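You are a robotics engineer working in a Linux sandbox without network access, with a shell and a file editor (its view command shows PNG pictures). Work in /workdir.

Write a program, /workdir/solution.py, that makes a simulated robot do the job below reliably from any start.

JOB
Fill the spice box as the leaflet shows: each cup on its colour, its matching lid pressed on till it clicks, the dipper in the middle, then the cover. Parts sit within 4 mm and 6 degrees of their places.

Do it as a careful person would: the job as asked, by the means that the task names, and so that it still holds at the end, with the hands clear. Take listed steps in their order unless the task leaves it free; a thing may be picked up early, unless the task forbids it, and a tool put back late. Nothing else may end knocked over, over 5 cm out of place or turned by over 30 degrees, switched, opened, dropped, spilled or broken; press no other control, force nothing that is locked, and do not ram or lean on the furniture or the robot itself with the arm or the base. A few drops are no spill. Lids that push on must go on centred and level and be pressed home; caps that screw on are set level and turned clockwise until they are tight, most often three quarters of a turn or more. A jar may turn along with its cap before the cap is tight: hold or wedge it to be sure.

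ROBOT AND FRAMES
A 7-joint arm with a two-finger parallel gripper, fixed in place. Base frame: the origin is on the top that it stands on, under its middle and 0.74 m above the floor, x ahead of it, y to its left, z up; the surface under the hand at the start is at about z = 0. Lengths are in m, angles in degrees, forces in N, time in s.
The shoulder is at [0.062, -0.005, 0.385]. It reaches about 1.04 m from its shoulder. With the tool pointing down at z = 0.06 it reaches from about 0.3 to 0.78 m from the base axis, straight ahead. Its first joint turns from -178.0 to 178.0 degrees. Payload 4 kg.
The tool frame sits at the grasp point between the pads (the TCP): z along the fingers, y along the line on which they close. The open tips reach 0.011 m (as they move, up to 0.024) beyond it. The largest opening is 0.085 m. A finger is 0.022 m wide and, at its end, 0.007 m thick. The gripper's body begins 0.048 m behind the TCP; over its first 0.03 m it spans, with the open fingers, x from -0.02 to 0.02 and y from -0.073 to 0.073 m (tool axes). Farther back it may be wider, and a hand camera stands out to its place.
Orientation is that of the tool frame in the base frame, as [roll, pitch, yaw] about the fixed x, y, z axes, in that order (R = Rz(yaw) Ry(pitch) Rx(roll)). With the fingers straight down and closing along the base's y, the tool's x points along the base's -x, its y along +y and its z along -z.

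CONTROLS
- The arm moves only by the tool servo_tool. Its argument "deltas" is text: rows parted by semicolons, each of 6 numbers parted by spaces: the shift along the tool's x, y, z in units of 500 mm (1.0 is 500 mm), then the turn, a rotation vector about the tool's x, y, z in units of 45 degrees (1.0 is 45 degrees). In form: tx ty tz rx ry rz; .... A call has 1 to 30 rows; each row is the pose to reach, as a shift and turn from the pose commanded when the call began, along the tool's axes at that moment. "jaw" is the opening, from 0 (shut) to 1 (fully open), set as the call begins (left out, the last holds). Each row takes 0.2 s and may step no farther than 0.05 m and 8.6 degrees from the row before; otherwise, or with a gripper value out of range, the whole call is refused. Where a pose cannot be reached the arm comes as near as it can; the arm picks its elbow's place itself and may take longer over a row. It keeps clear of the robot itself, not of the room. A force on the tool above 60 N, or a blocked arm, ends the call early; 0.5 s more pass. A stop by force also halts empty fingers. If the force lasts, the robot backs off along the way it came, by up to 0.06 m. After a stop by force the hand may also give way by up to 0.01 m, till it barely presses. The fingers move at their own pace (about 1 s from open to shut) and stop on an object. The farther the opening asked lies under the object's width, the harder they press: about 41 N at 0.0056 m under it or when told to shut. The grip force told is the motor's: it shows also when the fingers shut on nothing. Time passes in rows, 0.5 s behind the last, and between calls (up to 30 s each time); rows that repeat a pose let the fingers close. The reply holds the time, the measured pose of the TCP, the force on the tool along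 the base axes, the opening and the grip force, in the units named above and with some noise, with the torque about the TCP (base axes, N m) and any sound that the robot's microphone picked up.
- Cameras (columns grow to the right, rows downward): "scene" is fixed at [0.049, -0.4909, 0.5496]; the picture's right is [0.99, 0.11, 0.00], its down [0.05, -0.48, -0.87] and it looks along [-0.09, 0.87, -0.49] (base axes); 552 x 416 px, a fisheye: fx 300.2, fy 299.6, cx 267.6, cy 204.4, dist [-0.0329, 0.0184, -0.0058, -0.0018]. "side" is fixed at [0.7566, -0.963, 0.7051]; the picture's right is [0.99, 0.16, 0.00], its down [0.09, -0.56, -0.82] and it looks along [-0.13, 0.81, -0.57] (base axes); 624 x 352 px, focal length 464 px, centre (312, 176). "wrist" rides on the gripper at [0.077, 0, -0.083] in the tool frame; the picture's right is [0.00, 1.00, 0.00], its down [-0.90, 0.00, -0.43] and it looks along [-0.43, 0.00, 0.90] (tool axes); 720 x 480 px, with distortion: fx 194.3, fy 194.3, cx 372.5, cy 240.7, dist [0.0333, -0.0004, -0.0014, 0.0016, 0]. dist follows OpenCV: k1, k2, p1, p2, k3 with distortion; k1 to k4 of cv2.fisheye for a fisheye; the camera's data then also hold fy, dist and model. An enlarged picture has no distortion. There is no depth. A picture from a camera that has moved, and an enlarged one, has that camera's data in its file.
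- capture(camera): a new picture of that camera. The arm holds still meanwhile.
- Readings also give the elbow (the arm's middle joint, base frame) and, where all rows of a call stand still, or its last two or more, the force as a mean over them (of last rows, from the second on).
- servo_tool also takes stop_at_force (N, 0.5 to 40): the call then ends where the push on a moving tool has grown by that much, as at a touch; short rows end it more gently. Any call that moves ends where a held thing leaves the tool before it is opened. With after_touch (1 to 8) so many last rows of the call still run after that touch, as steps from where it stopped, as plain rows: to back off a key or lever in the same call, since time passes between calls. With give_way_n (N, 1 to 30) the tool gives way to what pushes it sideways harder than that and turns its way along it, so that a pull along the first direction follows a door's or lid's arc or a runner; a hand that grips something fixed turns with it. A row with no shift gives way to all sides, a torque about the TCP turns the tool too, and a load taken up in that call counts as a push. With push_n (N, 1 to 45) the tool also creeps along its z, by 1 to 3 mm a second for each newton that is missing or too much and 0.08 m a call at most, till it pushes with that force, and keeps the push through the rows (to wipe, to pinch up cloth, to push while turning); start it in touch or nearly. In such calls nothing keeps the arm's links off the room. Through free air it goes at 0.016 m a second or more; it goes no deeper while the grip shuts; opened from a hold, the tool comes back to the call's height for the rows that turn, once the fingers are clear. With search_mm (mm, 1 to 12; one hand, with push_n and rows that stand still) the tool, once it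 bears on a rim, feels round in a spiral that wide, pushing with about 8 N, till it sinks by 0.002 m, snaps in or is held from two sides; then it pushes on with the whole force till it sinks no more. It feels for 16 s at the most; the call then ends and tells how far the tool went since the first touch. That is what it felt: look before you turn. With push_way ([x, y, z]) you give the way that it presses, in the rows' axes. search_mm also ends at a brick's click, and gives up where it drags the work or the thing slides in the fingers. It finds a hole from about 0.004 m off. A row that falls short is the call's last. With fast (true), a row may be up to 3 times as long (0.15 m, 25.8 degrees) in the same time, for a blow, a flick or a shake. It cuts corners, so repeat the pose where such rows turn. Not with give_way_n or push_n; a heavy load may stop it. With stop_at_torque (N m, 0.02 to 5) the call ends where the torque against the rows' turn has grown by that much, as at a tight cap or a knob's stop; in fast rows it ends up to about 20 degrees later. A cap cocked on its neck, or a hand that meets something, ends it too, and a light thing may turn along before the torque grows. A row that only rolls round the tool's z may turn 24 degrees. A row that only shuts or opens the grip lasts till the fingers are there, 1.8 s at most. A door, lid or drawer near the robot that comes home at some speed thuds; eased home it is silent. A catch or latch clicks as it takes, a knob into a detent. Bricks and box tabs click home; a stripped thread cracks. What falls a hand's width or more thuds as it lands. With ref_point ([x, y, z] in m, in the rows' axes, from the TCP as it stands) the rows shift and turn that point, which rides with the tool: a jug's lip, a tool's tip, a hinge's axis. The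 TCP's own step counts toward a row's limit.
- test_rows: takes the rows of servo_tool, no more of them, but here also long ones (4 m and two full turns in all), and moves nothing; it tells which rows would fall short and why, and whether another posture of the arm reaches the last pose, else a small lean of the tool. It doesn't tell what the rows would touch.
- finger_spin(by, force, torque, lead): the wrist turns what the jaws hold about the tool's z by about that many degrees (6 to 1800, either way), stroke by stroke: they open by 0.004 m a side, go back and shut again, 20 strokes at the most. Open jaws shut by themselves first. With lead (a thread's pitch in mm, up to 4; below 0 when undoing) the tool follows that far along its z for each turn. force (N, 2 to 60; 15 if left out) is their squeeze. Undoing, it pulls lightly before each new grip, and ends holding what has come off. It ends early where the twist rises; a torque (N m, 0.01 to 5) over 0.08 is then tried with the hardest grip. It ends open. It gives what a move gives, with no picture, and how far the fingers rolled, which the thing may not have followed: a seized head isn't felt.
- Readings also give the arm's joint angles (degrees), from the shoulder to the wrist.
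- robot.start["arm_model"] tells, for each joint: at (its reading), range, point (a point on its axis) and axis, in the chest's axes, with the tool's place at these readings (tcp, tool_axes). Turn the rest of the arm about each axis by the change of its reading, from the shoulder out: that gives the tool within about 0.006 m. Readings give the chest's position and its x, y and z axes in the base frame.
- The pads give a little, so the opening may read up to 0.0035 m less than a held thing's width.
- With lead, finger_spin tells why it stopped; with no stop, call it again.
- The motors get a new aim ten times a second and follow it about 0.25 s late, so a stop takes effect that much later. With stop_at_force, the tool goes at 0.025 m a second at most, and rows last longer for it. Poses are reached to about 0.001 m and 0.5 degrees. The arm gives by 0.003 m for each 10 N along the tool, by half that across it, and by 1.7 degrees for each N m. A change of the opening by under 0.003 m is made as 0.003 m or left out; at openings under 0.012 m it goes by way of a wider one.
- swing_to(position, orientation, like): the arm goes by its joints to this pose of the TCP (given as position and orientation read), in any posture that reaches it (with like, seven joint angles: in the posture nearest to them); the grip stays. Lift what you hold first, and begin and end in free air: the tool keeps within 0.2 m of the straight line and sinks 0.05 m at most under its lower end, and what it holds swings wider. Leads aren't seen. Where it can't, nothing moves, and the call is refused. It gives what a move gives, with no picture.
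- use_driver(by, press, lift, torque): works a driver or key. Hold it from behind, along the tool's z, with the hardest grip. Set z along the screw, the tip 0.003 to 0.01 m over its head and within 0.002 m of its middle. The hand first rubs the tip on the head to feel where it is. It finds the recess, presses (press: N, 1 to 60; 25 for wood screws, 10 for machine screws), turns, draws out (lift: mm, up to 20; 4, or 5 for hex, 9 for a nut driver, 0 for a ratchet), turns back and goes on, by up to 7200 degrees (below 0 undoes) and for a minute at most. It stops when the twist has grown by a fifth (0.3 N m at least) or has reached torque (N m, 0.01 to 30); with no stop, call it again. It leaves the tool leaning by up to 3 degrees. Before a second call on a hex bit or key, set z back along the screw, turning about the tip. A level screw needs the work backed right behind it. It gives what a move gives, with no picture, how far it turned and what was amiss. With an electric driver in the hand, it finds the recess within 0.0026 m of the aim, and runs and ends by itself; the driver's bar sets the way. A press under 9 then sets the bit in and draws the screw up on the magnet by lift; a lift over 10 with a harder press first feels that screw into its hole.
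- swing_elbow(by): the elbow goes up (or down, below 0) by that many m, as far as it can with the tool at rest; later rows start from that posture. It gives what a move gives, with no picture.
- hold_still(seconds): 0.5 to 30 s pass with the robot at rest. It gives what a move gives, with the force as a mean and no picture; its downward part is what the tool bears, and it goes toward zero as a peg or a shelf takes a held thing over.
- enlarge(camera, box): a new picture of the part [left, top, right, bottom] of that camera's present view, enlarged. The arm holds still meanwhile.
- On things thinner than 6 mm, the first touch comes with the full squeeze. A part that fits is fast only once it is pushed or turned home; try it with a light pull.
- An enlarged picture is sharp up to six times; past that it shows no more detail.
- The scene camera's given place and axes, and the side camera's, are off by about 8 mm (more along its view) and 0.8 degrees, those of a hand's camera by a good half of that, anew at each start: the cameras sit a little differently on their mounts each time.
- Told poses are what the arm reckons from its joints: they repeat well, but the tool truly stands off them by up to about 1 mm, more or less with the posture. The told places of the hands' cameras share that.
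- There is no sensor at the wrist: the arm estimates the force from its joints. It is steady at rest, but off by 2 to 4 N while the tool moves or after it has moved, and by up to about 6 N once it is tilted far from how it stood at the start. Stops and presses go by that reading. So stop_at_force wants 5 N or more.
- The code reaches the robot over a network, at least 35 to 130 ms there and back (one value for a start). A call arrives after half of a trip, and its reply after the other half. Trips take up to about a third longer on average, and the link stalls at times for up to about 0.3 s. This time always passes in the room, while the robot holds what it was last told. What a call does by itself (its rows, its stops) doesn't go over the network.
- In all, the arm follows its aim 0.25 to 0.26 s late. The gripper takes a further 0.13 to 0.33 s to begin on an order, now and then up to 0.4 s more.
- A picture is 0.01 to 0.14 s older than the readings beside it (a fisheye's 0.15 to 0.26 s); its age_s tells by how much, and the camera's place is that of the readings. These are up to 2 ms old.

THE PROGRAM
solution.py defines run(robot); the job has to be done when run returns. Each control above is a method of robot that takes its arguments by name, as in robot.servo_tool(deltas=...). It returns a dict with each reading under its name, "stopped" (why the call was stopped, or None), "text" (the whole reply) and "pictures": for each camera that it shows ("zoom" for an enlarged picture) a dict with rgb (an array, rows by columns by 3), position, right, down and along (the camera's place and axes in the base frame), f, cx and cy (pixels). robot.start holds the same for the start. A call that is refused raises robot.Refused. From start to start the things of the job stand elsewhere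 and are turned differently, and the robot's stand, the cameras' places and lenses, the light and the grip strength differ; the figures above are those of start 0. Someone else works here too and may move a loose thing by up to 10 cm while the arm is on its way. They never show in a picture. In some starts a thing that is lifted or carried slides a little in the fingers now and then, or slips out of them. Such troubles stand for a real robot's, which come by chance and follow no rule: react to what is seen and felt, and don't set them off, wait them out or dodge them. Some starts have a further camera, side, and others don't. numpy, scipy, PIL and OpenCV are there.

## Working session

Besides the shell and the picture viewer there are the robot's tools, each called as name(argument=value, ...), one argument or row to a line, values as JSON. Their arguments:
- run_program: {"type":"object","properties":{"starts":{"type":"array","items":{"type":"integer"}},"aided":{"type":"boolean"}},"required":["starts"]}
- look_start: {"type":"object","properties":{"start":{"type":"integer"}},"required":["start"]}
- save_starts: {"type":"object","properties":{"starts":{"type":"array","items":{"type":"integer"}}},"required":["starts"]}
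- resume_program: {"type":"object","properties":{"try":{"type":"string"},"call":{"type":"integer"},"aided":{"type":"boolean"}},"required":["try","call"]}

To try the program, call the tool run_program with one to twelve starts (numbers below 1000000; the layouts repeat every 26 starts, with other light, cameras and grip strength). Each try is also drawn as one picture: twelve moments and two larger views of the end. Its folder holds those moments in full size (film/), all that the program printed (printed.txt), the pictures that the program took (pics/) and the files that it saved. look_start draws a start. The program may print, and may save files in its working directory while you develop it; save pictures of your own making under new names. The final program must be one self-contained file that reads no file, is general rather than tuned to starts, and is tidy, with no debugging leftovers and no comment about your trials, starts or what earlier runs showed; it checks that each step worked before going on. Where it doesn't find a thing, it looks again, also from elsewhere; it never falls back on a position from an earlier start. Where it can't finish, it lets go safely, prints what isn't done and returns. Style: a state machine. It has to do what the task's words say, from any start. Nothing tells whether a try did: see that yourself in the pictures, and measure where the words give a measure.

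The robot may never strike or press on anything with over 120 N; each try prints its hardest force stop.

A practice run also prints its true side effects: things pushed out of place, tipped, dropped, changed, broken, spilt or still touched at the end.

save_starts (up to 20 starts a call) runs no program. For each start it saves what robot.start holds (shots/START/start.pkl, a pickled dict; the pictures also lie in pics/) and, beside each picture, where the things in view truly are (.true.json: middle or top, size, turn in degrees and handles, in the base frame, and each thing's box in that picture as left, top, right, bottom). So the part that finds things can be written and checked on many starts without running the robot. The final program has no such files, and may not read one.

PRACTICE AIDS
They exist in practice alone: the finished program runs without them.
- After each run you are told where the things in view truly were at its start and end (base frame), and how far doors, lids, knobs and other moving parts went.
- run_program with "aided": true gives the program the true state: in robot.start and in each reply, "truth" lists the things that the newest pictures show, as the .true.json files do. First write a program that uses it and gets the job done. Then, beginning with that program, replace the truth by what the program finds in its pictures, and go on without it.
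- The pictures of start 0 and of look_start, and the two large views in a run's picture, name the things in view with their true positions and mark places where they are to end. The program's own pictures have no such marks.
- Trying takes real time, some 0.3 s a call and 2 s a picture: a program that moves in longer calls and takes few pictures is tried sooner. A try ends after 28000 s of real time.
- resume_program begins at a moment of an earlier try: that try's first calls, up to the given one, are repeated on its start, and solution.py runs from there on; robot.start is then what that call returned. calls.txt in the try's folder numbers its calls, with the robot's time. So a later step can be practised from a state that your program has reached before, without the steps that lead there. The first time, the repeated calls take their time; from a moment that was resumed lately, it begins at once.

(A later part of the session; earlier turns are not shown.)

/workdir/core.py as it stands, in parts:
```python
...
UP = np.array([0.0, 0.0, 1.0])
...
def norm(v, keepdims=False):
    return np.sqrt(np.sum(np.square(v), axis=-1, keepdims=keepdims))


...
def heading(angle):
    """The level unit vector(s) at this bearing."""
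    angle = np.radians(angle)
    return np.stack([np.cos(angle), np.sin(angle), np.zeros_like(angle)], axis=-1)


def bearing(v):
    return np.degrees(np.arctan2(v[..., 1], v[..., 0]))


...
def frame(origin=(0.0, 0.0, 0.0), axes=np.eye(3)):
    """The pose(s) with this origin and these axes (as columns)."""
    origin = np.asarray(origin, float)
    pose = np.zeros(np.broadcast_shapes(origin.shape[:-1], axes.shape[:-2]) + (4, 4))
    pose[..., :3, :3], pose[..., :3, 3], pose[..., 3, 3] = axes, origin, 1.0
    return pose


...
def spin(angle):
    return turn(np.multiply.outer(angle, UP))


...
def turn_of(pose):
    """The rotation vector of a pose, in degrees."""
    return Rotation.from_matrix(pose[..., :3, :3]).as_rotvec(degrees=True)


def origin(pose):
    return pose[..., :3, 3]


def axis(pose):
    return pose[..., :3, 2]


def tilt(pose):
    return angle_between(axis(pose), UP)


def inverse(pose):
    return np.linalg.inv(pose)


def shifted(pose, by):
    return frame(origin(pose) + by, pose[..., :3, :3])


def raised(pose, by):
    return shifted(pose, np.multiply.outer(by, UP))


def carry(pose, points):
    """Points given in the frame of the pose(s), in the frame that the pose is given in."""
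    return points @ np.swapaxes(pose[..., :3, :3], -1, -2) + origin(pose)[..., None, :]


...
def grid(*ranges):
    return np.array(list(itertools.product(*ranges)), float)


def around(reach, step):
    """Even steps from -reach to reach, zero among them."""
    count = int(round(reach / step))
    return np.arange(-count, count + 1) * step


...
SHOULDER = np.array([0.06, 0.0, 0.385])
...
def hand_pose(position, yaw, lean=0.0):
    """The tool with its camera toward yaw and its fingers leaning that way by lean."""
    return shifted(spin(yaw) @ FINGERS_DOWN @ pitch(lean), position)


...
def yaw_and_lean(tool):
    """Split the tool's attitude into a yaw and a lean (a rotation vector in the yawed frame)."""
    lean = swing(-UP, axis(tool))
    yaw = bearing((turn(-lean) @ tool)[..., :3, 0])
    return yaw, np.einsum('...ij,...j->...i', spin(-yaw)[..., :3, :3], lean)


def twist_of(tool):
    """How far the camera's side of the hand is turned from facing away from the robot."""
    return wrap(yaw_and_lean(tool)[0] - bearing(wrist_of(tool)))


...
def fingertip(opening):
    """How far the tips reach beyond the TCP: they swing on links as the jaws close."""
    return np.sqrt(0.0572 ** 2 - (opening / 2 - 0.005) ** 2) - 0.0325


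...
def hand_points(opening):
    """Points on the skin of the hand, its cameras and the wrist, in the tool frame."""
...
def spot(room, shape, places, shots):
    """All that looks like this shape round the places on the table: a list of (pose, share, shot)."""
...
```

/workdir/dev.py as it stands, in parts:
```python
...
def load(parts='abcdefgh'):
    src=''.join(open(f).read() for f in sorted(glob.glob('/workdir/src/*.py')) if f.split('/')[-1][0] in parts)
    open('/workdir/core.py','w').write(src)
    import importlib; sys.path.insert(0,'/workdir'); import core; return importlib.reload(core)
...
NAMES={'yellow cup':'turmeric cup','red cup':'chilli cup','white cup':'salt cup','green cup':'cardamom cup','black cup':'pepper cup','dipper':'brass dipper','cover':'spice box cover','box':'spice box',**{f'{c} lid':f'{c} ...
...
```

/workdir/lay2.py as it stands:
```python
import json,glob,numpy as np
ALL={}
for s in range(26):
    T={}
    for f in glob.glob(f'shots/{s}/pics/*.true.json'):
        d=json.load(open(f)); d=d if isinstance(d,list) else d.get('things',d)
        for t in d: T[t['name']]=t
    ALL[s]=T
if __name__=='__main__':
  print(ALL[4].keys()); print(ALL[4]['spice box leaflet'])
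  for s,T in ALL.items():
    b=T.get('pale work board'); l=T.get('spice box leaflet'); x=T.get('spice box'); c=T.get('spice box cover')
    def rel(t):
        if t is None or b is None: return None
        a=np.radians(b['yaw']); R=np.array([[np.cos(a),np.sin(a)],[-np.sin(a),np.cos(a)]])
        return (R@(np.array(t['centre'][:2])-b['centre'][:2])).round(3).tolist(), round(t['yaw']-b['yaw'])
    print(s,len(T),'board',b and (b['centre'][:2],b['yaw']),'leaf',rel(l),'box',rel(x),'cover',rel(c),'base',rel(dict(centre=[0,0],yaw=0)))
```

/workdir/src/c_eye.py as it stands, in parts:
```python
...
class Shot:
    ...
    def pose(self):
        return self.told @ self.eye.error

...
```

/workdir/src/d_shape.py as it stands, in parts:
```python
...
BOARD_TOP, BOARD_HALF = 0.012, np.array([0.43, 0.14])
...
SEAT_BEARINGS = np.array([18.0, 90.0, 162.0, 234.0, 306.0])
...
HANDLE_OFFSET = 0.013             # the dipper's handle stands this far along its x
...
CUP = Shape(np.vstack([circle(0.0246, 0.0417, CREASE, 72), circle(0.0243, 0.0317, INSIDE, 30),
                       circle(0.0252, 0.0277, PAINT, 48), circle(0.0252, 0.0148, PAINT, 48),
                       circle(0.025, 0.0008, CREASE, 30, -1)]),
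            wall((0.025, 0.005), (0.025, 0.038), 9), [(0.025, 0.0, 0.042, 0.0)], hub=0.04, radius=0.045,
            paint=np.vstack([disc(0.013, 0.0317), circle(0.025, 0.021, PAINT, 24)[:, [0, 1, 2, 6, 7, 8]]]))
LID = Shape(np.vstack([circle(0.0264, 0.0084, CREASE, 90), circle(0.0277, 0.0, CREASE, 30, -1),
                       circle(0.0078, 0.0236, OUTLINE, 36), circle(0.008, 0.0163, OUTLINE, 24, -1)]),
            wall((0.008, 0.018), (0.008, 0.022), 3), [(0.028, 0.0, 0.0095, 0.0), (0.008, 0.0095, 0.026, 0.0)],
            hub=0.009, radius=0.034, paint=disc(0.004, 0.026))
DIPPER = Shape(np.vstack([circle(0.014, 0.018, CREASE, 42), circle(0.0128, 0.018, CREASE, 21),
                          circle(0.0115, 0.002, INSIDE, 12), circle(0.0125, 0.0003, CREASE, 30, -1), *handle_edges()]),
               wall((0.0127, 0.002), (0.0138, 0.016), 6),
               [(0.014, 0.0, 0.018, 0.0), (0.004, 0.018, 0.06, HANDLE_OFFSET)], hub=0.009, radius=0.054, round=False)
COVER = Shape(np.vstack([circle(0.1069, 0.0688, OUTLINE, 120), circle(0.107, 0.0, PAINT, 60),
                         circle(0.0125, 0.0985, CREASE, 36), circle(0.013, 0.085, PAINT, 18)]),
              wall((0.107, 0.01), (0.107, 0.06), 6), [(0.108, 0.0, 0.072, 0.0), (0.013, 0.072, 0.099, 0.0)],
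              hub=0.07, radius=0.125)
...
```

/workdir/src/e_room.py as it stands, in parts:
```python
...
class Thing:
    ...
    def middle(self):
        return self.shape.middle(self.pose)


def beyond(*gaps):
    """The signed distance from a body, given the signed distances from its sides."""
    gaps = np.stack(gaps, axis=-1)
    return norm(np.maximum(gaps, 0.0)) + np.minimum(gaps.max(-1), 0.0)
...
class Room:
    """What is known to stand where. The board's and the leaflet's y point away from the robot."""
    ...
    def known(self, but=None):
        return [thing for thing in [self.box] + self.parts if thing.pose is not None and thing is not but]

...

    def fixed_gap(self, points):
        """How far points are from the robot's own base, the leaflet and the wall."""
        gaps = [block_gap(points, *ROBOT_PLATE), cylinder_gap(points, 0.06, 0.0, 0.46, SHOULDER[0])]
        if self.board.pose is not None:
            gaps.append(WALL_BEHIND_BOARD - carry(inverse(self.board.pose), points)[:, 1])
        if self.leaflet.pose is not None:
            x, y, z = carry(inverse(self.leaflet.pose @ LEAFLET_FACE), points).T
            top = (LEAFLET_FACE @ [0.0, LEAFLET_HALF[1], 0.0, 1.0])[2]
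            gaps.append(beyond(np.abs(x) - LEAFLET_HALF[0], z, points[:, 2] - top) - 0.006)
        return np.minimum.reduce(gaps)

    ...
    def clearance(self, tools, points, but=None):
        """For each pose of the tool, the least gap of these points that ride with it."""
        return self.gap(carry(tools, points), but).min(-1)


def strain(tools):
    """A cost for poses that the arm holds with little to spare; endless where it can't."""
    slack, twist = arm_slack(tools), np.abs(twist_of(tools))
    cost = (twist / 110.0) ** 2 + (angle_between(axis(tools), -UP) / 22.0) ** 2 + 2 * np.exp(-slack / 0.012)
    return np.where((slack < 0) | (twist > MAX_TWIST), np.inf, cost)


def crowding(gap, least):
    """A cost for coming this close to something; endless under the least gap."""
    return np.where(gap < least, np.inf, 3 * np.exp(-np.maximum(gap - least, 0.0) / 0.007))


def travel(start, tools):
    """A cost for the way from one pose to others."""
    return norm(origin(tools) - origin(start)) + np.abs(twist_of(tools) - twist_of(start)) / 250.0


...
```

```bash
cd /workdir; cat > src/g_plan.py <<'E'
# ---------------------------------------------------------------------------------------------
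# Grasps
# ---------------------------------------------------------------------------------------------

STAND_OFF = 0.07                  # the hand comes to a thing, and leaves it, along this much of its z
WIDE, LOOSE = 0.018, 0.011        # the jaws open by this much more than a thing's width to take it, to leave it


@dataclass(eq=False)
class Grasp:
    tool: np.ndarray              # the tool's pose in the thing's frame
    width: float
    cost: float


def grasps(spot, width, yaws, leans, lowest=None, cost=0.0):
    """Grasps that have this spot between the pads, and no corner of a finger under the lowest height."""
    found = []
    for yaw, lean in grid(yaws, leans):
        sine, cosine = np.sin(np.radians(abs(lean))), np.cos(np.radians(lean))
        depth = 0.005 if lowest is None else (spot[2] - lowest - 0.011 * sine) / cosine
        found.append(Grasp(hand_pose(spot, yaw, lean) @ frame((depth - fingertip(width)) * UP), width, cost))
    return found


ALL_ROUND = np.arange(0, 360, 15)
GRASPS = {
    CUP: grasps([0.0, 0.0, 0.03], 0.05, ALL_ROUND, around(36, 6), lowest=0.017),
    LID: grasps([0.0, 0.0, 0.021], 0.016, ALL_ROUND, around(36, 6), lowest=0.0122),
    COVER: grasps([0.0, 0.0, 0.092], 0.026, ALL_ROUND, around(36, 6), lowest=0.078),
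    DIPPER: grasps([HANDLE_OFFSET, 0.0, 0.053], 0.002, (90, 270), around(36, 6), lowest=0.042)
    + grasps([HANDLE_OFFSET, 0.0, 0.053], 0.008, (0, 180), around(36, 6), lowest=0.042, cost=3.0)
    + grasps([0.0, 0.0, 0.0135], 0.028, np.arange(0, 360, 10), around(132, 12), cost=1.0),
}


def backed(tools, by=STAND_OFF):
    return tools @ frame(-by * UP)


def handling_cost(room, thing, tools, opening, lifted):
    """What it costs to have the hand at these poses, to come and go along its z, and to lift from there."""
    cost = np.maximum.reduce([strain(tools), strain(backed(tools)), strain(raised(tools, lifted))])
    within = np.flatnonzero(np.isfinite(cost))
    near, points = tools[within], hand_points(opening)
    tight = np.minimum(*(room.clearance(near, some, thing) for some in (points, hand_points(opening - LOOSE))))
    above = np.minimum(*(room.clearance(poses, points, thing) for poses in (raised(near, 0.008), backed(near, 0.04))))
    cost[within] += crowding(above, 0.003) + crowding(5 * tight, 0.006)
    return cost


def landing(room, thing, grasp, goals, start):
    """The easiest of the goals for the thing in this grasp, and its cost."""
    tools = goals @ grasp.tool
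    lifted = max(room.carrying_height(thing) - goals[0, 2, 3], 0.02)
    cost = handling_cost(room, thing, tools, grasp.width + LOOSE, lifted) + travel(start, tools)
    return goals[np.argmin(cost)], cost.min()


def choose_grasp(room, thing, goals, start, shunned):
    """The best grasp that takes the thing from where it is to one of the goals; None if there is none."""
    options = GRASPS[thing.shape]
    picks = thing.pose @ np.array([grasp.tool for grasp in options])
    widths, costs = np.array([(grasp.width, grasp.cost) for grasp in options]).T
    for width in np.unique(widths):
        lifted = room.carrying_height(thing) - thing.pose[2, 3]
        costs[widths == width] += handling_cost(room, thing, picks[widths == width], width + WIDE, lifted)
    costs += travel(start, picks)
    for tool in shunned:
        costs += 4 * np.exp(-(norm(turn_of(inverse(tool) @ picks)) / 25.0) ** 2)
    best, least = None, np.inf
    for index in np.argsort(costs):
        if costs[index] >= least:
            break
        total = costs[index] + landing(room, thing, options[index], goals, picks[index])[1]
        if total < least:
            best, least = options[index], total
    return best


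def free_spot(room, thing):
    """A place on the board, well within reach, with room all round."""
    half = BOARD_HALF - max(thing.shape.solids[0][0] + 0.01, 0.06)
    places = carry(room.board.pose, grid(around(half[0], 0.02), around(half[1], 0.01), [BOARD_TOP]))
    ring = np.vstack([heading(ALL_ROUND) * share * (thing.shape.radius + 0.02) for share in (0.0, 0.5, 1.0)])
    others = [other for other in room.known(but=thing)]
    gap = np.min([norm((places - origin(other.pose))[:, :2]) - other.shape.solids[0][0] for other in others], axis=0)
    gap = np.minimum(gap, room.fixed_gap(places + 0.1 * UP)) - thing.shape.solids[0][0]
    cost = np.abs(norm((places - SHOULDER)[:, :2]) - 0.5) / 0.1 + 6 * np.exp(-gap / 0.05)
    return places[np.argmin(cost)]


def stopovers(room, thing):
    """Where to set the thing down for a new grasp: upright, or else as it lies but with its foot outward."""
    place = free_spot(room, thing)
    yield shifted(spin(ALL_ROUND), place)
    if tilt(thing.pose) > 45:
        yaws = bearing(place - SHOULDER) - bearing(-axis(thing.pose)) + around(30, 15)
        lying = spin(yaws) @ shifted(thing.pose, -thing.middle)
        yield shifted(lying, place - carry(lying[0], thing.shape.skin)[:, 2].min() * UP)


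E
python - <<'E'
s=open('/workdir/src/g_plan.py').read()
s=s.replace('''    ring = np.vstack([heading(ALL_ROUND) * share * (thing.shape.radius + 0.02) for share in (0.0, 0.5, 1.0)])
    others = [other for other in room.known(but=thing)]
    gap = np.min([norm((places - origin(other.pose))[:, :2]) - other.shape.solids[0][0] for other in others], axis=0)
''','''    gap = np.min([norm((places - origin(other.pose))[:, :2]) - other.shape.solids[0][0]
                  for other in room.known(but=thing)], axis=0)
''')
open('/workdir/src/g_plan.py','w').write(s)
s=open('/workdir/src/e_room.py').read()
s=s.replace('''    def fixed_gap(self''','''    def carrying_height(self, thing):
        """How high the thing's foot has to be to pass over the parts."""
        tops = [other.top for other in self.known(but=thing) if other is not self.cover]
        return max(tops) + (0.04 if thing is self.cover else 0.018)

    def fixed_gap(self''')
s=s.replace('''        return self.shape.middle(self.pose)
''','''        return self.shape.middle(self.pose)

    @property
    def top(self):
        return carry(self.pose, self.shape.skin)[:, 2].max()
''')
open('/workdir/src/e_room.py','w').write(s)
E
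cat > t11.py <<'E'
from dev import *
from lay2 import ALL
C=load('abcdefg'); np.set_printoptions(precision=2,suppress=True,legacy='1.25',linewidth=200)
rng=np.random.default_rng(0)
def tp(t): return C.shifted(C.spin(float(t['yaw'])),[*t['centre'][:2],max(t['foot_top_z'][0],0)])
for s,T in ALL.items():
    room=C.Room()
    if 'pale work board' not in T: continue
    room.board.pose=tp(T['pale work board']); room.leaflet.pose=tp(T['spice box leaflet']) if 'spice box leaflet' in T else room.board.pose@C.frame([0,0.27,0])
    for t in [room.box]+room.parts: t.pose=tp(T[NAMES[t.name]])
    out=[]; t0=time.time(); start=C.hand_pose([0.45,0,0.2],0.)
    for t in room.parts:
        if t.colour is not None: g=room.box.pose@C.frame(0.062*C.heading(C.SEAT_BEARINGS[t.colour])+[0,0,0.012+(0.035 if t.shape is C.LID else 0)])
        else: g=room.box.pose@C.frame([0,0,0.012])
        goals=g@C.spin(C.ALL_ROUND if t.shape.round else np.zeros(1))
        gr=C.choose_grasp(room,t,goals,start,[])
        if gr is None: out.append(t.name+' NONE')
        else:
            pick=t.pose@gr.tool; goal,c=C.landing(room,t,gr,goals,pick); start=goal@gr.tool
            out.append('%d/%d/%d'%(C.yaw_and_lean(gr.tool)[1][1].round(),C.twist_of(pick),C.twist_of(start))+('w%d'%(gr.width*1000) if t.shape is C.DIPPER else ''))
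        t.pose=g
    print(s,'%.0fs'%(time.time()-t0),' '.join(out))
E
python t11.py
```

```text
0 16s 0/4/2 0/-1/-1 0/-13/-39 0/3/4 0/13/13 0/15/17 6/6/-1 0/3/5 0/5/4 18/4/-1 6/8/-16w2 -30/-8/-5
3 17s 0/-2/-1 0/-2/-5 0/-5/27 0/36/6 6/-1/-12 -18/-2/-96 0/-12/-5 0/-8/-2 0/-3/-8 6/1/1 0/-40/-40w2 0/-10/-12
4 15s 6/-15/-14 -12/-4/-6 0/0/29 -24/-3/-89 0/-15/-12 0/-5/-1 0/3/9 0/1/0 0/-2/-6 0/2/2 -12/-20/146w2 6/18/17
5 15s 0/1/-3 -6/7/8 0/5/27 -12/0/-28 0/-19/-14 -12/22/50 0/18/8 0/7/12 0/1/7 0/-3/0 6/90/-37w2 0/-11/-12
7 16s 0/-7/-11 -6/-1/-2 0/7/32 -18/-26/-81 6/4/-7 0/-4/3 0/5/-1 0/-5/2 0/0/-3 6/-2/-7 -6/42/-39w2 6/-16/-6
8 18s 12/-6/-1 0/3/7 0/9/23 -12/28/118 18/13/16 12/49/9 0/6/7 0/11/8 6/1/0 18/14/6 12/-118/-34w2 6/-13/-14
9 16s 0/7/6 -18/-2/-54 0/-15/-13 -12/-5/26 0/9/1 0/-3/-8 0/-4/2 -12/-52/-15 0/-3/-7 0/-1/1 -6/16/58w2 0/6/9
11 17s 0/2/4 -12/1/0 0/8/33 -6/7/14 6/0/-5 0/-4/-10 0/-2/0 0/-5/3 0/0/-2 6/9/7 6/101/-31w2 6/-14/-5
12 17s 0/3/-1 -18/-7/-26 0/2/29 -12/2/-44 0/-10/-12 0/-1/-1 0/-6/-5 0/-7/0 0/-1/-6 0/-8/-12 12/118/-33w2 6/-7/-10
13 18s 0/-9/-10 0/40/29 0/23/33 -18/15/-80 6/0/-5 0/-8/-10 0/-9/0 0/0/3 0/0/-2 12/72/18 18/123/-26w2 6/-14/-5
14 21s 6/0/0 -6/-4/-5 0/4/28 0/12/6 6/-4/-11 0/-2/0 0/0/-5 -12/-82/-38 0/-6/-8 6/14/1 18/119/-30w2 12/-12/-9
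15 22s 6/-19/-15 -12/-23/-26 0/-1/26 0/8/4 6/4/-13 6/-8/-1 0/0/-6 0/3/-3 0/-5/-10 6/0/0 18/119/36w8 12/9/13
16 20s 0/-29/-16 -18/-15/-132 6/-6/-21 -12/4/41 0/14/7 0/10/13 6/5/4 6/9/5 0/0/3 0/-3/-7 12/-122/-18w2 0/-13/-4
18 19s 0/3/6 -6/-3/-37 0/-9/-7 -24/-4/-112 0/-3/-1 -6/7/6 0/-2/-4 0/-6/-7 6/-1/4 0/6/-1 dipper NONE 6/3/2
19 16s 0/-1/4 -6/-26/-14 0/1/22 -24/2/-62 0/-23/-22 -24/-10/-78 0/-14/-12 -12/-66/-26 0/-20/-14 12/71/18 -6/52/-52w2 6/-5/-4
21 17s 6/0/-5 12/-77/-4 18/-5/-30 -12/4/133 0/0/-9 -6/6/75 12/12/6 12/8/0 6/0/2 0/6/5 -18/28/149w2 6/12/4
22 15s 0/2/7 0/-9/-10 6/19/15 -12/7/-42 0/9/63 0/13/7 0/4/4 12/89/26 0/12/10 -6/0/3 -18/4/-77w2 6/-10/-13
23 16s 0/-32/-24 -6/-20/-13 0/-6/22 -18/-2/-58 0/-22/-22 0/-19/-9 0/0/2 0/2/7 0/8/0 12/83/18 dipper NONE 6/4/9
24 17s 12/-4/0 6/-50/-16 0/-12/-10 -6/22/40 6/17/13 12/15/0 6/-6/-2 0/-1/4 0/0/6 6/13/13 -12/-29/-120w2 6/-19/-14
25 17s 0/-8/-11 -6/18/-42 6/-5/-8 12/112/29 0/15/13 0/7/3 0/0/6 6/8/4 12/0/-5 0/-8/-1 12/110/52w2 6/6/1
```

```bash
cd /workdir && ls && wc -l src/*.py && cat src/a_base.py src/b_arm.py src/c_eye.py
```

```text
__pycache__
cal.pkl
core.py
data
dev.py
geo0.py
lay.py
lay.txt
lay2.py
lib0.py
m1.py
m2.py
m3.py
m4.npy
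mont.py
pics
runs
shots
solution.py
src
start0
t1.py
t10.py
t11.py
t2.py
t3.py
t4.py
t5.py
t6.py
t7.py
t8.py
t9.py
v
  129 src/a_base.py
  147 src/b_arm.py
  139 src/c_eye.py
  222 src/d_shape.py
  169 src/e_room.py
  207 src/f_find.py
  101 src/g_plan.py
   33 src/z_collect.py
 1147 total
"""Fill the spice box: five cups, five lids, the dipper and the cover, in that order.

All that is known of the room comes from the hand camera. Each thing is found by fitting a model
of its edges to enlarged pictures, and is measured anew before it is gripped, while it is held and
after it is let go. A state machine (class Job) takes the steps one by one and checks each.

Lengths are in m and angles in degrees unless said otherwise. A pose is a 4 x 4 matrix. A thing's
own frame has its origin in the middle of its foot and its z along its axis.
"""
import itertools
from dataclasses import dataclass, field
from functools import cached_property

import cv2
import numpy as np
from scipy.ndimage import maximum_filter
from scipy.optimize import least_squares, linear_sum_assignment
from scipy.spatial.transform import Rotation

UP = np.array([0.0, 0.0, 1.0])


# ---------------------------------------------------------------------------------------------
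# Poses
# ---------------------------------------------------------------------------------------------

def norm(v, keepdims=False):
    return np.sqrt(np.sum(np.square(v), axis=-1, keepdims=keepdims))


def unit(v):
    return v / np.maximum(norm(v, keepdims=True), 1e-12)


def wrap(angle):
    return (angle + 180.0) % 360.0 - 180.0


def heading(angle):
    """The level unit vector(s) at this bearing."""
    angle = np.radians(angle)
    return np.stack([np.cos(angle), np.sin(angle), np.zeros_like(angle)], axis=-1)


def bearing(v):
    return np.degrees(np.arctan2(v[..., 1], v[..., 0]))


def angle_between(a, b):
    return np.degrees(np.arccos(np.clip(np.sum(unit(a) * unit(b), axis=-1), -1.0, 1.0)))


def frame(origin=(0.0, 0.0, 0.0), axes=np.eye(3)):
    """The pose(s) with this origin and these axes (as columns)."""
    origin = np.asarray(origin, float)
    pose = np.zeros(np.broadcast_shapes(origin.shape[:-1], axes.shape[:-2]) + (4, 4))
    pose[..., :3, :3], pose[..., :3, 3], pose[..., 3, 3] = axes, origin, 1.0
    return pose


def turn(vector):
    """The pose(s) turned by this rotation vector, in degrees."""
    vector = np.array(vector, float)
    axes = Rotation.from_rotvec(vector.reshape(-1, 3), degrees=True).as_matrix()
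    return frame(axes=axes.reshape(vector.shape[:-1] + (3, 3)))


def spin(angle):
    return turn(np.multiply.outer(angle, UP))


def pitch(angle):
    return turn(np.multiply.outer(angle, [0.0, 1.0, 0.0]))


def turn_of(pose):
    """The rotation vector of a pose, in degrees."""
    return Rotation.from_matrix(pose[..., :3, :3]).as_rotvec(degrees=True)


def origin(pose):
    return pose[..., :3, 3]


def axis(pose):
    return pose[..., :3, 2]


def tilt(pose):
    return angle_between(axis(pose), UP)


def inverse(pose):
    return np.linalg.inv(pose)


def shifted(pose, by):
    return frame(origin(pose) + by, pose[..., :3, :3])


def raised(pose, by):
    return shifted(pose, np.multiply.outer(by, UP))


def carry(pose, points):
    """Points given in the frame of the pose(s), in the frame that the pose is given in."""
    return points @ np.swapaxes(pose[..., :3, :3], -1, -2) + origin(pose)[..., None, :]


def swing(start, end):
    """The rotation vector that takes one direction to another by the shortest way."""
    return unit(np.cross(start, end)) * angle_between(start, end)[..., None]


def levelled(pose):
    """The pose set upright about its origin."""
    return frame(origin(pose), (turn(swing(axis(pose), UP)) @ pose)[..., :3, :3])


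def grid(*ranges):
    return np.array(list(itertools.product(*ranges)), float)


def around(reach, step):
    """Even steps from -reach to reach, zero among them."""
    count = int(round(reach / step))
    return np.arange(-count, count + 1) * step


# ---------------------------------------------------------------------------------------------
# The arm and the hand
# ---------------------------------------------------------------------------------------------

SHOULDER = np.array([0.06, 0.0, 0.385])
UPPER_ARM, FOREARM, HAND_LENGTH = 0.421, 0.314, 0.31
WRIST_SPAN = (0.252, 0.724)       # from the shoulder to the wrist, a little inside the joints' ranges
MAX_TWIST, MAX_BEND = 160.0, 112.0
FULL_OPENING = 0.085
FINGERS_DOWN = turn([180.0, 0.0, 0.0])


def hand_pose(position, yaw, lean=0.0):
    """The tool with its camera toward yaw and its fingers leaning that way by lean."""
    return shifted(spin(yaw) @ FINGERS_DOWN @ pitch(lean), position)


def wrist_of(tool):
    return origin(tool) - HAND_LENGTH * axis(tool) - SHOULDER


def yaw_and_lean(tool):
    """Split the tool's attitude into a yaw and a lean (a rotation vector in the yawed frame)."""
    lean = swing(-UP, axis(tool))
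    yaw = bearing((turn(-lean) @ tool)[..., :3, 0])
    return yaw, np.einsum('...ij,...j->...i', spin(-yaw)[..., :3, :3], lean)


def twist_of(tool):
    """How far the camera's side of the hand is turned from facing away from the robot."""
    return wrap(yaw_and_lean(tool)[0] - bearing(wrist_of(tool)))


def arm_slack(tool):
    """By how much the arm reaches the pose(s), in m; 1 degree counts as 2 mm. Below 0 it doesn't."""
    wrist = wrist_of(tool)
    span = norm(wrist)
    at_wrist = np.arccos(np.clip((FOREARM ** 2 + span ** 2 - UPPER_ARM ** 2) / (2 * FOREARM * span), -1, 1))
    slope = np.arcsin(wrist[..., 2] / span) - at_wrist
    forearm = heading(bearing(wrist)) * np.cos(slope)[..., None] + np.multiply.outer(np.sin(slope), UP)
    return np.minimum.reduce([span - WRIST_SPAN[0], WRIST_SPAN[1] - span,
                              0.002 * (MAX_BEND - angle_between(forearm, axis(tool)))])


def fingertip(opening):
    """How far the tips reach beyond the TCP: they swing on links as the jaws close."""
    return np.sqrt(0.0572 ** 2 - (opening / 2 - 0.005) ** 2) - 0.0325


def hand_blocks(opening):
    """The fingers and the palm as convex blocks in the tool frame: (half width, outline in y, z)."""
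    pad, tip = opening / 2, fingertip(opening)
    finger = [(0.011, [(pad, tip), (pad + 0.007, tip), (pad + 0.007, tip - 0.038), (pad, tip - 0.038)]),
              (0.008, [(pad + 0.007, tip - 0.008), (pad + 0.012, tip - 0.018), (pad + 0.016, tip - 0.04),
                       (pad + 0.007, tip - 0.04)]),
              (0.0195, [(pad + 0.002, tip - 0.046), (pad + 0.016, tip - 0.043), (pad + 0.03, tip - 0.054),
                        (0.052 + pad / 2, -0.062), (0.04, -0.1), (0.006, -0.07)])]
    blocks = [(half, np.array(outline) * [side, 1]) for half, outline in finger for side in (-1, 1)]
    return blocks + [(0.03, np.array([(-0.035, -0.06), (0.035, -0.06), (0.035, -0.07), (-0.035, -0.07)]))]


def hand_points(opening):
    """Points on the skin of the hand, its cameras and the wrist, in the tool frame."""
    points = []
    for half, outline in hand_blocks(opening):
        for a, b in zip(outline, np.roll(outline, -1, axis=0)):
            edge = np.linspace(a, b, 1 + int(norm(b - a) / 0.012), endpoint=False)
            points += [(x, y, z) for y, z in edge for x in (-half, 0.0, half)]
    points += list(grid([0.055, 0.08, 0.105], [-0.03, 0.0, 0.03], [-0.07, -0.12]))
    points += list(grid([0.085], [-0.05, 0.0, 0.05], [-0.15, -0.2]))
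    points += [0.048 * heading(a) - z * UP for a in range(0, 360, 45) for z in (0.1, 0.16, 0.23, 0.31)]
    return np.array(points)


class Trouble(Exception):
    """A step did not work."""


class Arm:
    """Moves the tool through poses in the base frame and keeps the latest readings."""

    STEP, TURN, ROWS = 0.045, 8.0, 20

    def __init__(self, robot):
        self.robot, self.reply, self.heard = robot, robot.start, ''
        self.aim = self.pose

    @property
    def pose(self):
        axes = Rotation.from_euler('xyz', self.reply['orientation'], degrees=True).as_matrix()
        return frame(self.reply['position'], axes)

    @property
    def opening(self):
        return self.reply['opening']

    @property
    def twist(self):
        """The twist of the hand; near half a turn, the wrist joints tell which way round it got there."""
        twist, joints = twist_of(self.aim), self.reply['joint angles']
        if abs(twist) > 135 and twist * (joints[6] + joints[4] * np.cos(np.radians(joints[5]))) < 0:
            twist -= np.sign(twist) * 360
        return twist

    def _send(self, poses, **options):
        steps = inverse(self.aim) @ np.array(poses)
        rows = np.hstack([origin(steps) / 0.5, turn_of(steps) / 45.0])
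        deltas = '; '.join(' '.join(f'{value:.6f}' for value in row) for row in rows)
        self.reply = self.robot.servo_tool(deltas=deltas, **options)
        self.heard += ' '.join(line for line in self.reply['text'].splitlines() if line.startswith('heard'))
        self.aim = self.pose if self.reply['stopped'] else poses[-1]
        return not self.reply['stopped']

    def follow(self, path, step=STEP, opening=None, **options):
        """Go through these poses on straight lines, a step a row. False if the move was stopped."""
        poses, last = [], self.aim
        for goal in path:
            way = inverse(last) @ goal
            count = int(max(norm(origin(way)) / step, norm(turn_of(way)) / self.TURN)) + 1
            poses += [last @ shifted(turn(part * turn_of(way)), part * origin(way))
                      for part in np.arange(1, count + 1) / count]
            last = goal
        poses.append(last)
        if opening is not None:
            options['jaw'] = float(min(opening / FULL_OPENING, 1.0))
        calls = np.array_split(np.array(poses), (len(poses) - 1) // self.ROWS + 1)
        return all(self._send(rows, **options) for rows in calls)

    def go(self, *path, step=STEP, opening=None):
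        """Move through free air."""
        if not self.follow(path, step, opening):
            raise Trouble(f'the arm was stopped on its way ({self.reply["stopped"]})')
        miss = inverse(self.aim) @ self.pose
        if norm(origin(miss)) > 0.004 or norm(turn_of(miss)) > 2.0:
            self.aim = self.pose
            raise Trouble('the arm fell short of its goal')
        self.aim = self.aim @ shifted(turn(turn_of(miss) / 3), origin(miss) / 3)

    def feel(self, goal, force, step=0.002):
        """Move slowly toward the goal. True if the push grew by that force on the way."""
        return not self.follow([goal], step, stop_at_force=force)

    def jaws(self, opening):
        """Drive the fingers to this opening and wait till they rest."""
        self._send([self.aim], jaw=float(np.clip(opening / FULL_OPENING, 0.0, 1.0)))


# ---------------------------------------------------------------------------------------------
# The hand camera
# ---------------------------------------------------------------------------------------------

def camera_pose(picture):
    axes = np.column_stack([picture['right'], picture['down'], picture['along']])
    return frame(picture['position'], Rotation.from_matrix(axes).as_matrix())


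def sample(image, pixels):
    """The image's values at these pixels (an array of any shape, by 2); 0 outside it."""
    flat = np.ascontiguousarray(pixels, np.float32).reshape(-1, 2)
    padded = np.vstack([flat, np.zeros((1024 - len(flat) % 1024, 2), np.float32)]).reshape(-1, 1024, 2)
    values = cv2.remap(image, padded, None, cv2.INTER_LINEAR, borderMode=cv2.BORDER_CONSTANT)
    return values.reshape((-1,) + image.shape[2:])[:len(flat)].reshape(pixels.shape[:-1] + image.shape[2:])


class Shot:
    """An enlarged picture, which has no distortion, and where it was taken from."""

    def __init__(self, eye, picture, opening, covers=()):
        self.eye, self.picture, self.opening, self.covers = eye, picture, opening, list(covers)
        self.rgb, self.told, self.f = picture['rgb'], camera_pose(picture), picture['f']
        self.centre = np.array([picture['cx'], picture['cy']])
        self._fields = {}

    def without(self, things):
        """The same picture, but for where these things cover it."""
        bodies = [carry(thing.pose, body) for thing in things for body in thing.shape.bodies]
        return Shot(self.eye, self.picture, self.opening, self.covers + bodies)

    @property
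    def pose(self):
        return self.told @ self.eye.error

    @property
    def tool(self):
        return self.told @ inverse(self.eye.told_mount)

    def pixels(self, points, pose=None):
        pose = self.pose if pose is None else pose
        seen = (points - origin(pose)) @ pose[:3, :3]
        return seen[..., :2] / np.maximum(seen[..., 2:], 1e-3) * self.f + self.centre

    def rays(self, pixels):
        flat = (np.asarray(pixels, float) - self.centre) / self.f
        return unit(np.concatenate([flat, np.ones_like(flat[..., :1])], axis=-1) @ self.pose[:3, :3].T)

    def scale(self, point):
        """Pixels a metre at this point."""
        return self.f / max((point - origin(self.pose)) @ axis(self.pose), 0.02)

    def frames(self, points):
        pixels = self.pixels(points)
        return np.all((pixels >= 0) & (pixels < self.rgb.shape[1::-1]), axis=-1)

    def shows(self, points):
        return self.frames(points) & (sample(self.clear, self.pixels(points)) > 0.99)

    @cached_property
    def clear(self):
        """1 where the picture is not covered by the hand or by other things."""
        mask = np.ones(self.rgb.shape[:2], np.uint8)
        blocks = hand_blocks(self.opening) + [(0.022, grid([-0.2, 0.2], [-0.04, -0.08]))]
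        hand = [carry(self.tool, np.array([(x, y, z) for y, z in outline for x in (-half, half)]))
                for half, outline in blocks]
        for body in hand + self.covers:
            if np.all((body - origin(self.pose)) @ axis(self.pose) > 0.005):
                cv2.fillConvexPoly(mask, cv2.convexHull(self.pixels(body).astype(np.int32)), 0)
        margin = int(self.f * (0.008 if self.eye.calibrated else 0.045))
        mask = cv2.erode(mask, np.ones((2 * margin + 1,) * 2, np.uint8))
        mask[:3], mask[-3:], mask[:, :3], mask[:, -3:] = 0, 0, 0, 0
        return mask.astype(np.float32)

    @cached_property
    def smooth(self):
        """The picture with its grain smoothed and its shadows brightened."""
        return cv2.GaussianBlur(np.sqrt(255.0 * (self.rgb.astype(np.float32) + 8.0)), (0, 0), 1.0)

    @cached_property
    def edges(self):
        """For each pixel, an edge's direction as a doubled angle (cos, sin), faded where it is faint."""
        dx, dy = (cv2.Sobel(self.smooth, cv2.CV_32F, *order, scale=1 / 8) for order in ((1, 0), (0, 1)))
        xx, yy, xy = (dx * dx).sum(-1), (dy * dy).sum(-1), (dx * dy).sum(-1)
        return np.dstack([xx - yy, 2 * xy]) * (self.clear / (xx + yy + self.faint ** 2))[..., None]

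    @cached_property
    def faint(self):
        """The slope of colour, a pixel, from which on an edge counts."""
        slope = norm(np.diff(self.smooth[::4], axis=1))
        return float(1.2 + 2.0 * np.median(slope))

    @cached_property
    def brightness(self):
        return np.percentile(self.rgb[::4, ::4].max(-1), 70)

    def tints(self, points):
        """The colours at these points: red and blue against green, and brightness, all as logarithms."""
        red, green, blue = np.moveaxis(np.log(sample(self.rgb, self.pixels(points)) + 10.0), -1, 0)
        bright = np.maximum(np.maximum(red, green), blue) - np.log(self.brightness + 10.0)
        return np.stack([red - green, blue - green, bright], axis=-1)

    def edge_field(self, blur):
        """The edges spread over about that many pixels."""
        level = int(round(np.log2(max(blur, 0.7)) * 2))
        if level not in self._fields:
            blur = 2 ** (level / 2)
            self._fields[level] = cv2.GaussianBlur(self.edges, (0, 0), blur) * float(np.hypot(1, blur / 1.6))
        return self._fields[level]


class Eye:
    """The hand camera; error is how it truly sits, from its told place."""

    def __init__(self, arm):
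        self.arm, self.lens = arm, arm.robot.start['pictures']['wrist']
        self.told_mount = inverse(arm.pose) @ camera_pose(self.lens)
        self.error, self.calibrated = frame(), False

    @property
    def mount(self):
        return self.told_mount @ self.error

    def enlarge(self, box):
        reply = self.arm.robot.enlarge(camera='wrist', box=[int(edge) for edge in box])
        return Shot(self, reply['pictures']['zoom'], self.arm.opening)

    def look(self, point, radius):
        """A picture that holds the ball of this radius round the point."""
        seen = carry(inverse(self.arm.pose @ self.mount), point + radius * np.vstack([np.eye(3), -np.eye(3)]))
        flat = seen[:, :2] / np.maximum(seen[:, 2:], 0.02)
        flat *= 1 + self.lens['dist'][0] * np.minimum(norm(flat, keepdims=True), 2.0) ** 2
        pixels = flat * self.lens['f'] + [self.lens['cx'], self.lens['cy']]
        size = np.array(self.lens['rgb'].shape[1::-1])
        half = np.minimum(max(0.55 * np.ptp(pixels, axis=0).max(), size[0] / 12) * np.array([1.0, 0.85]), size / 2)
        middle = np.clip((pixels.min(0) + pixels.max(0)) / 2, half, size - half)
        return self.enlarge([*(middle - half), *(middle + half)])
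```

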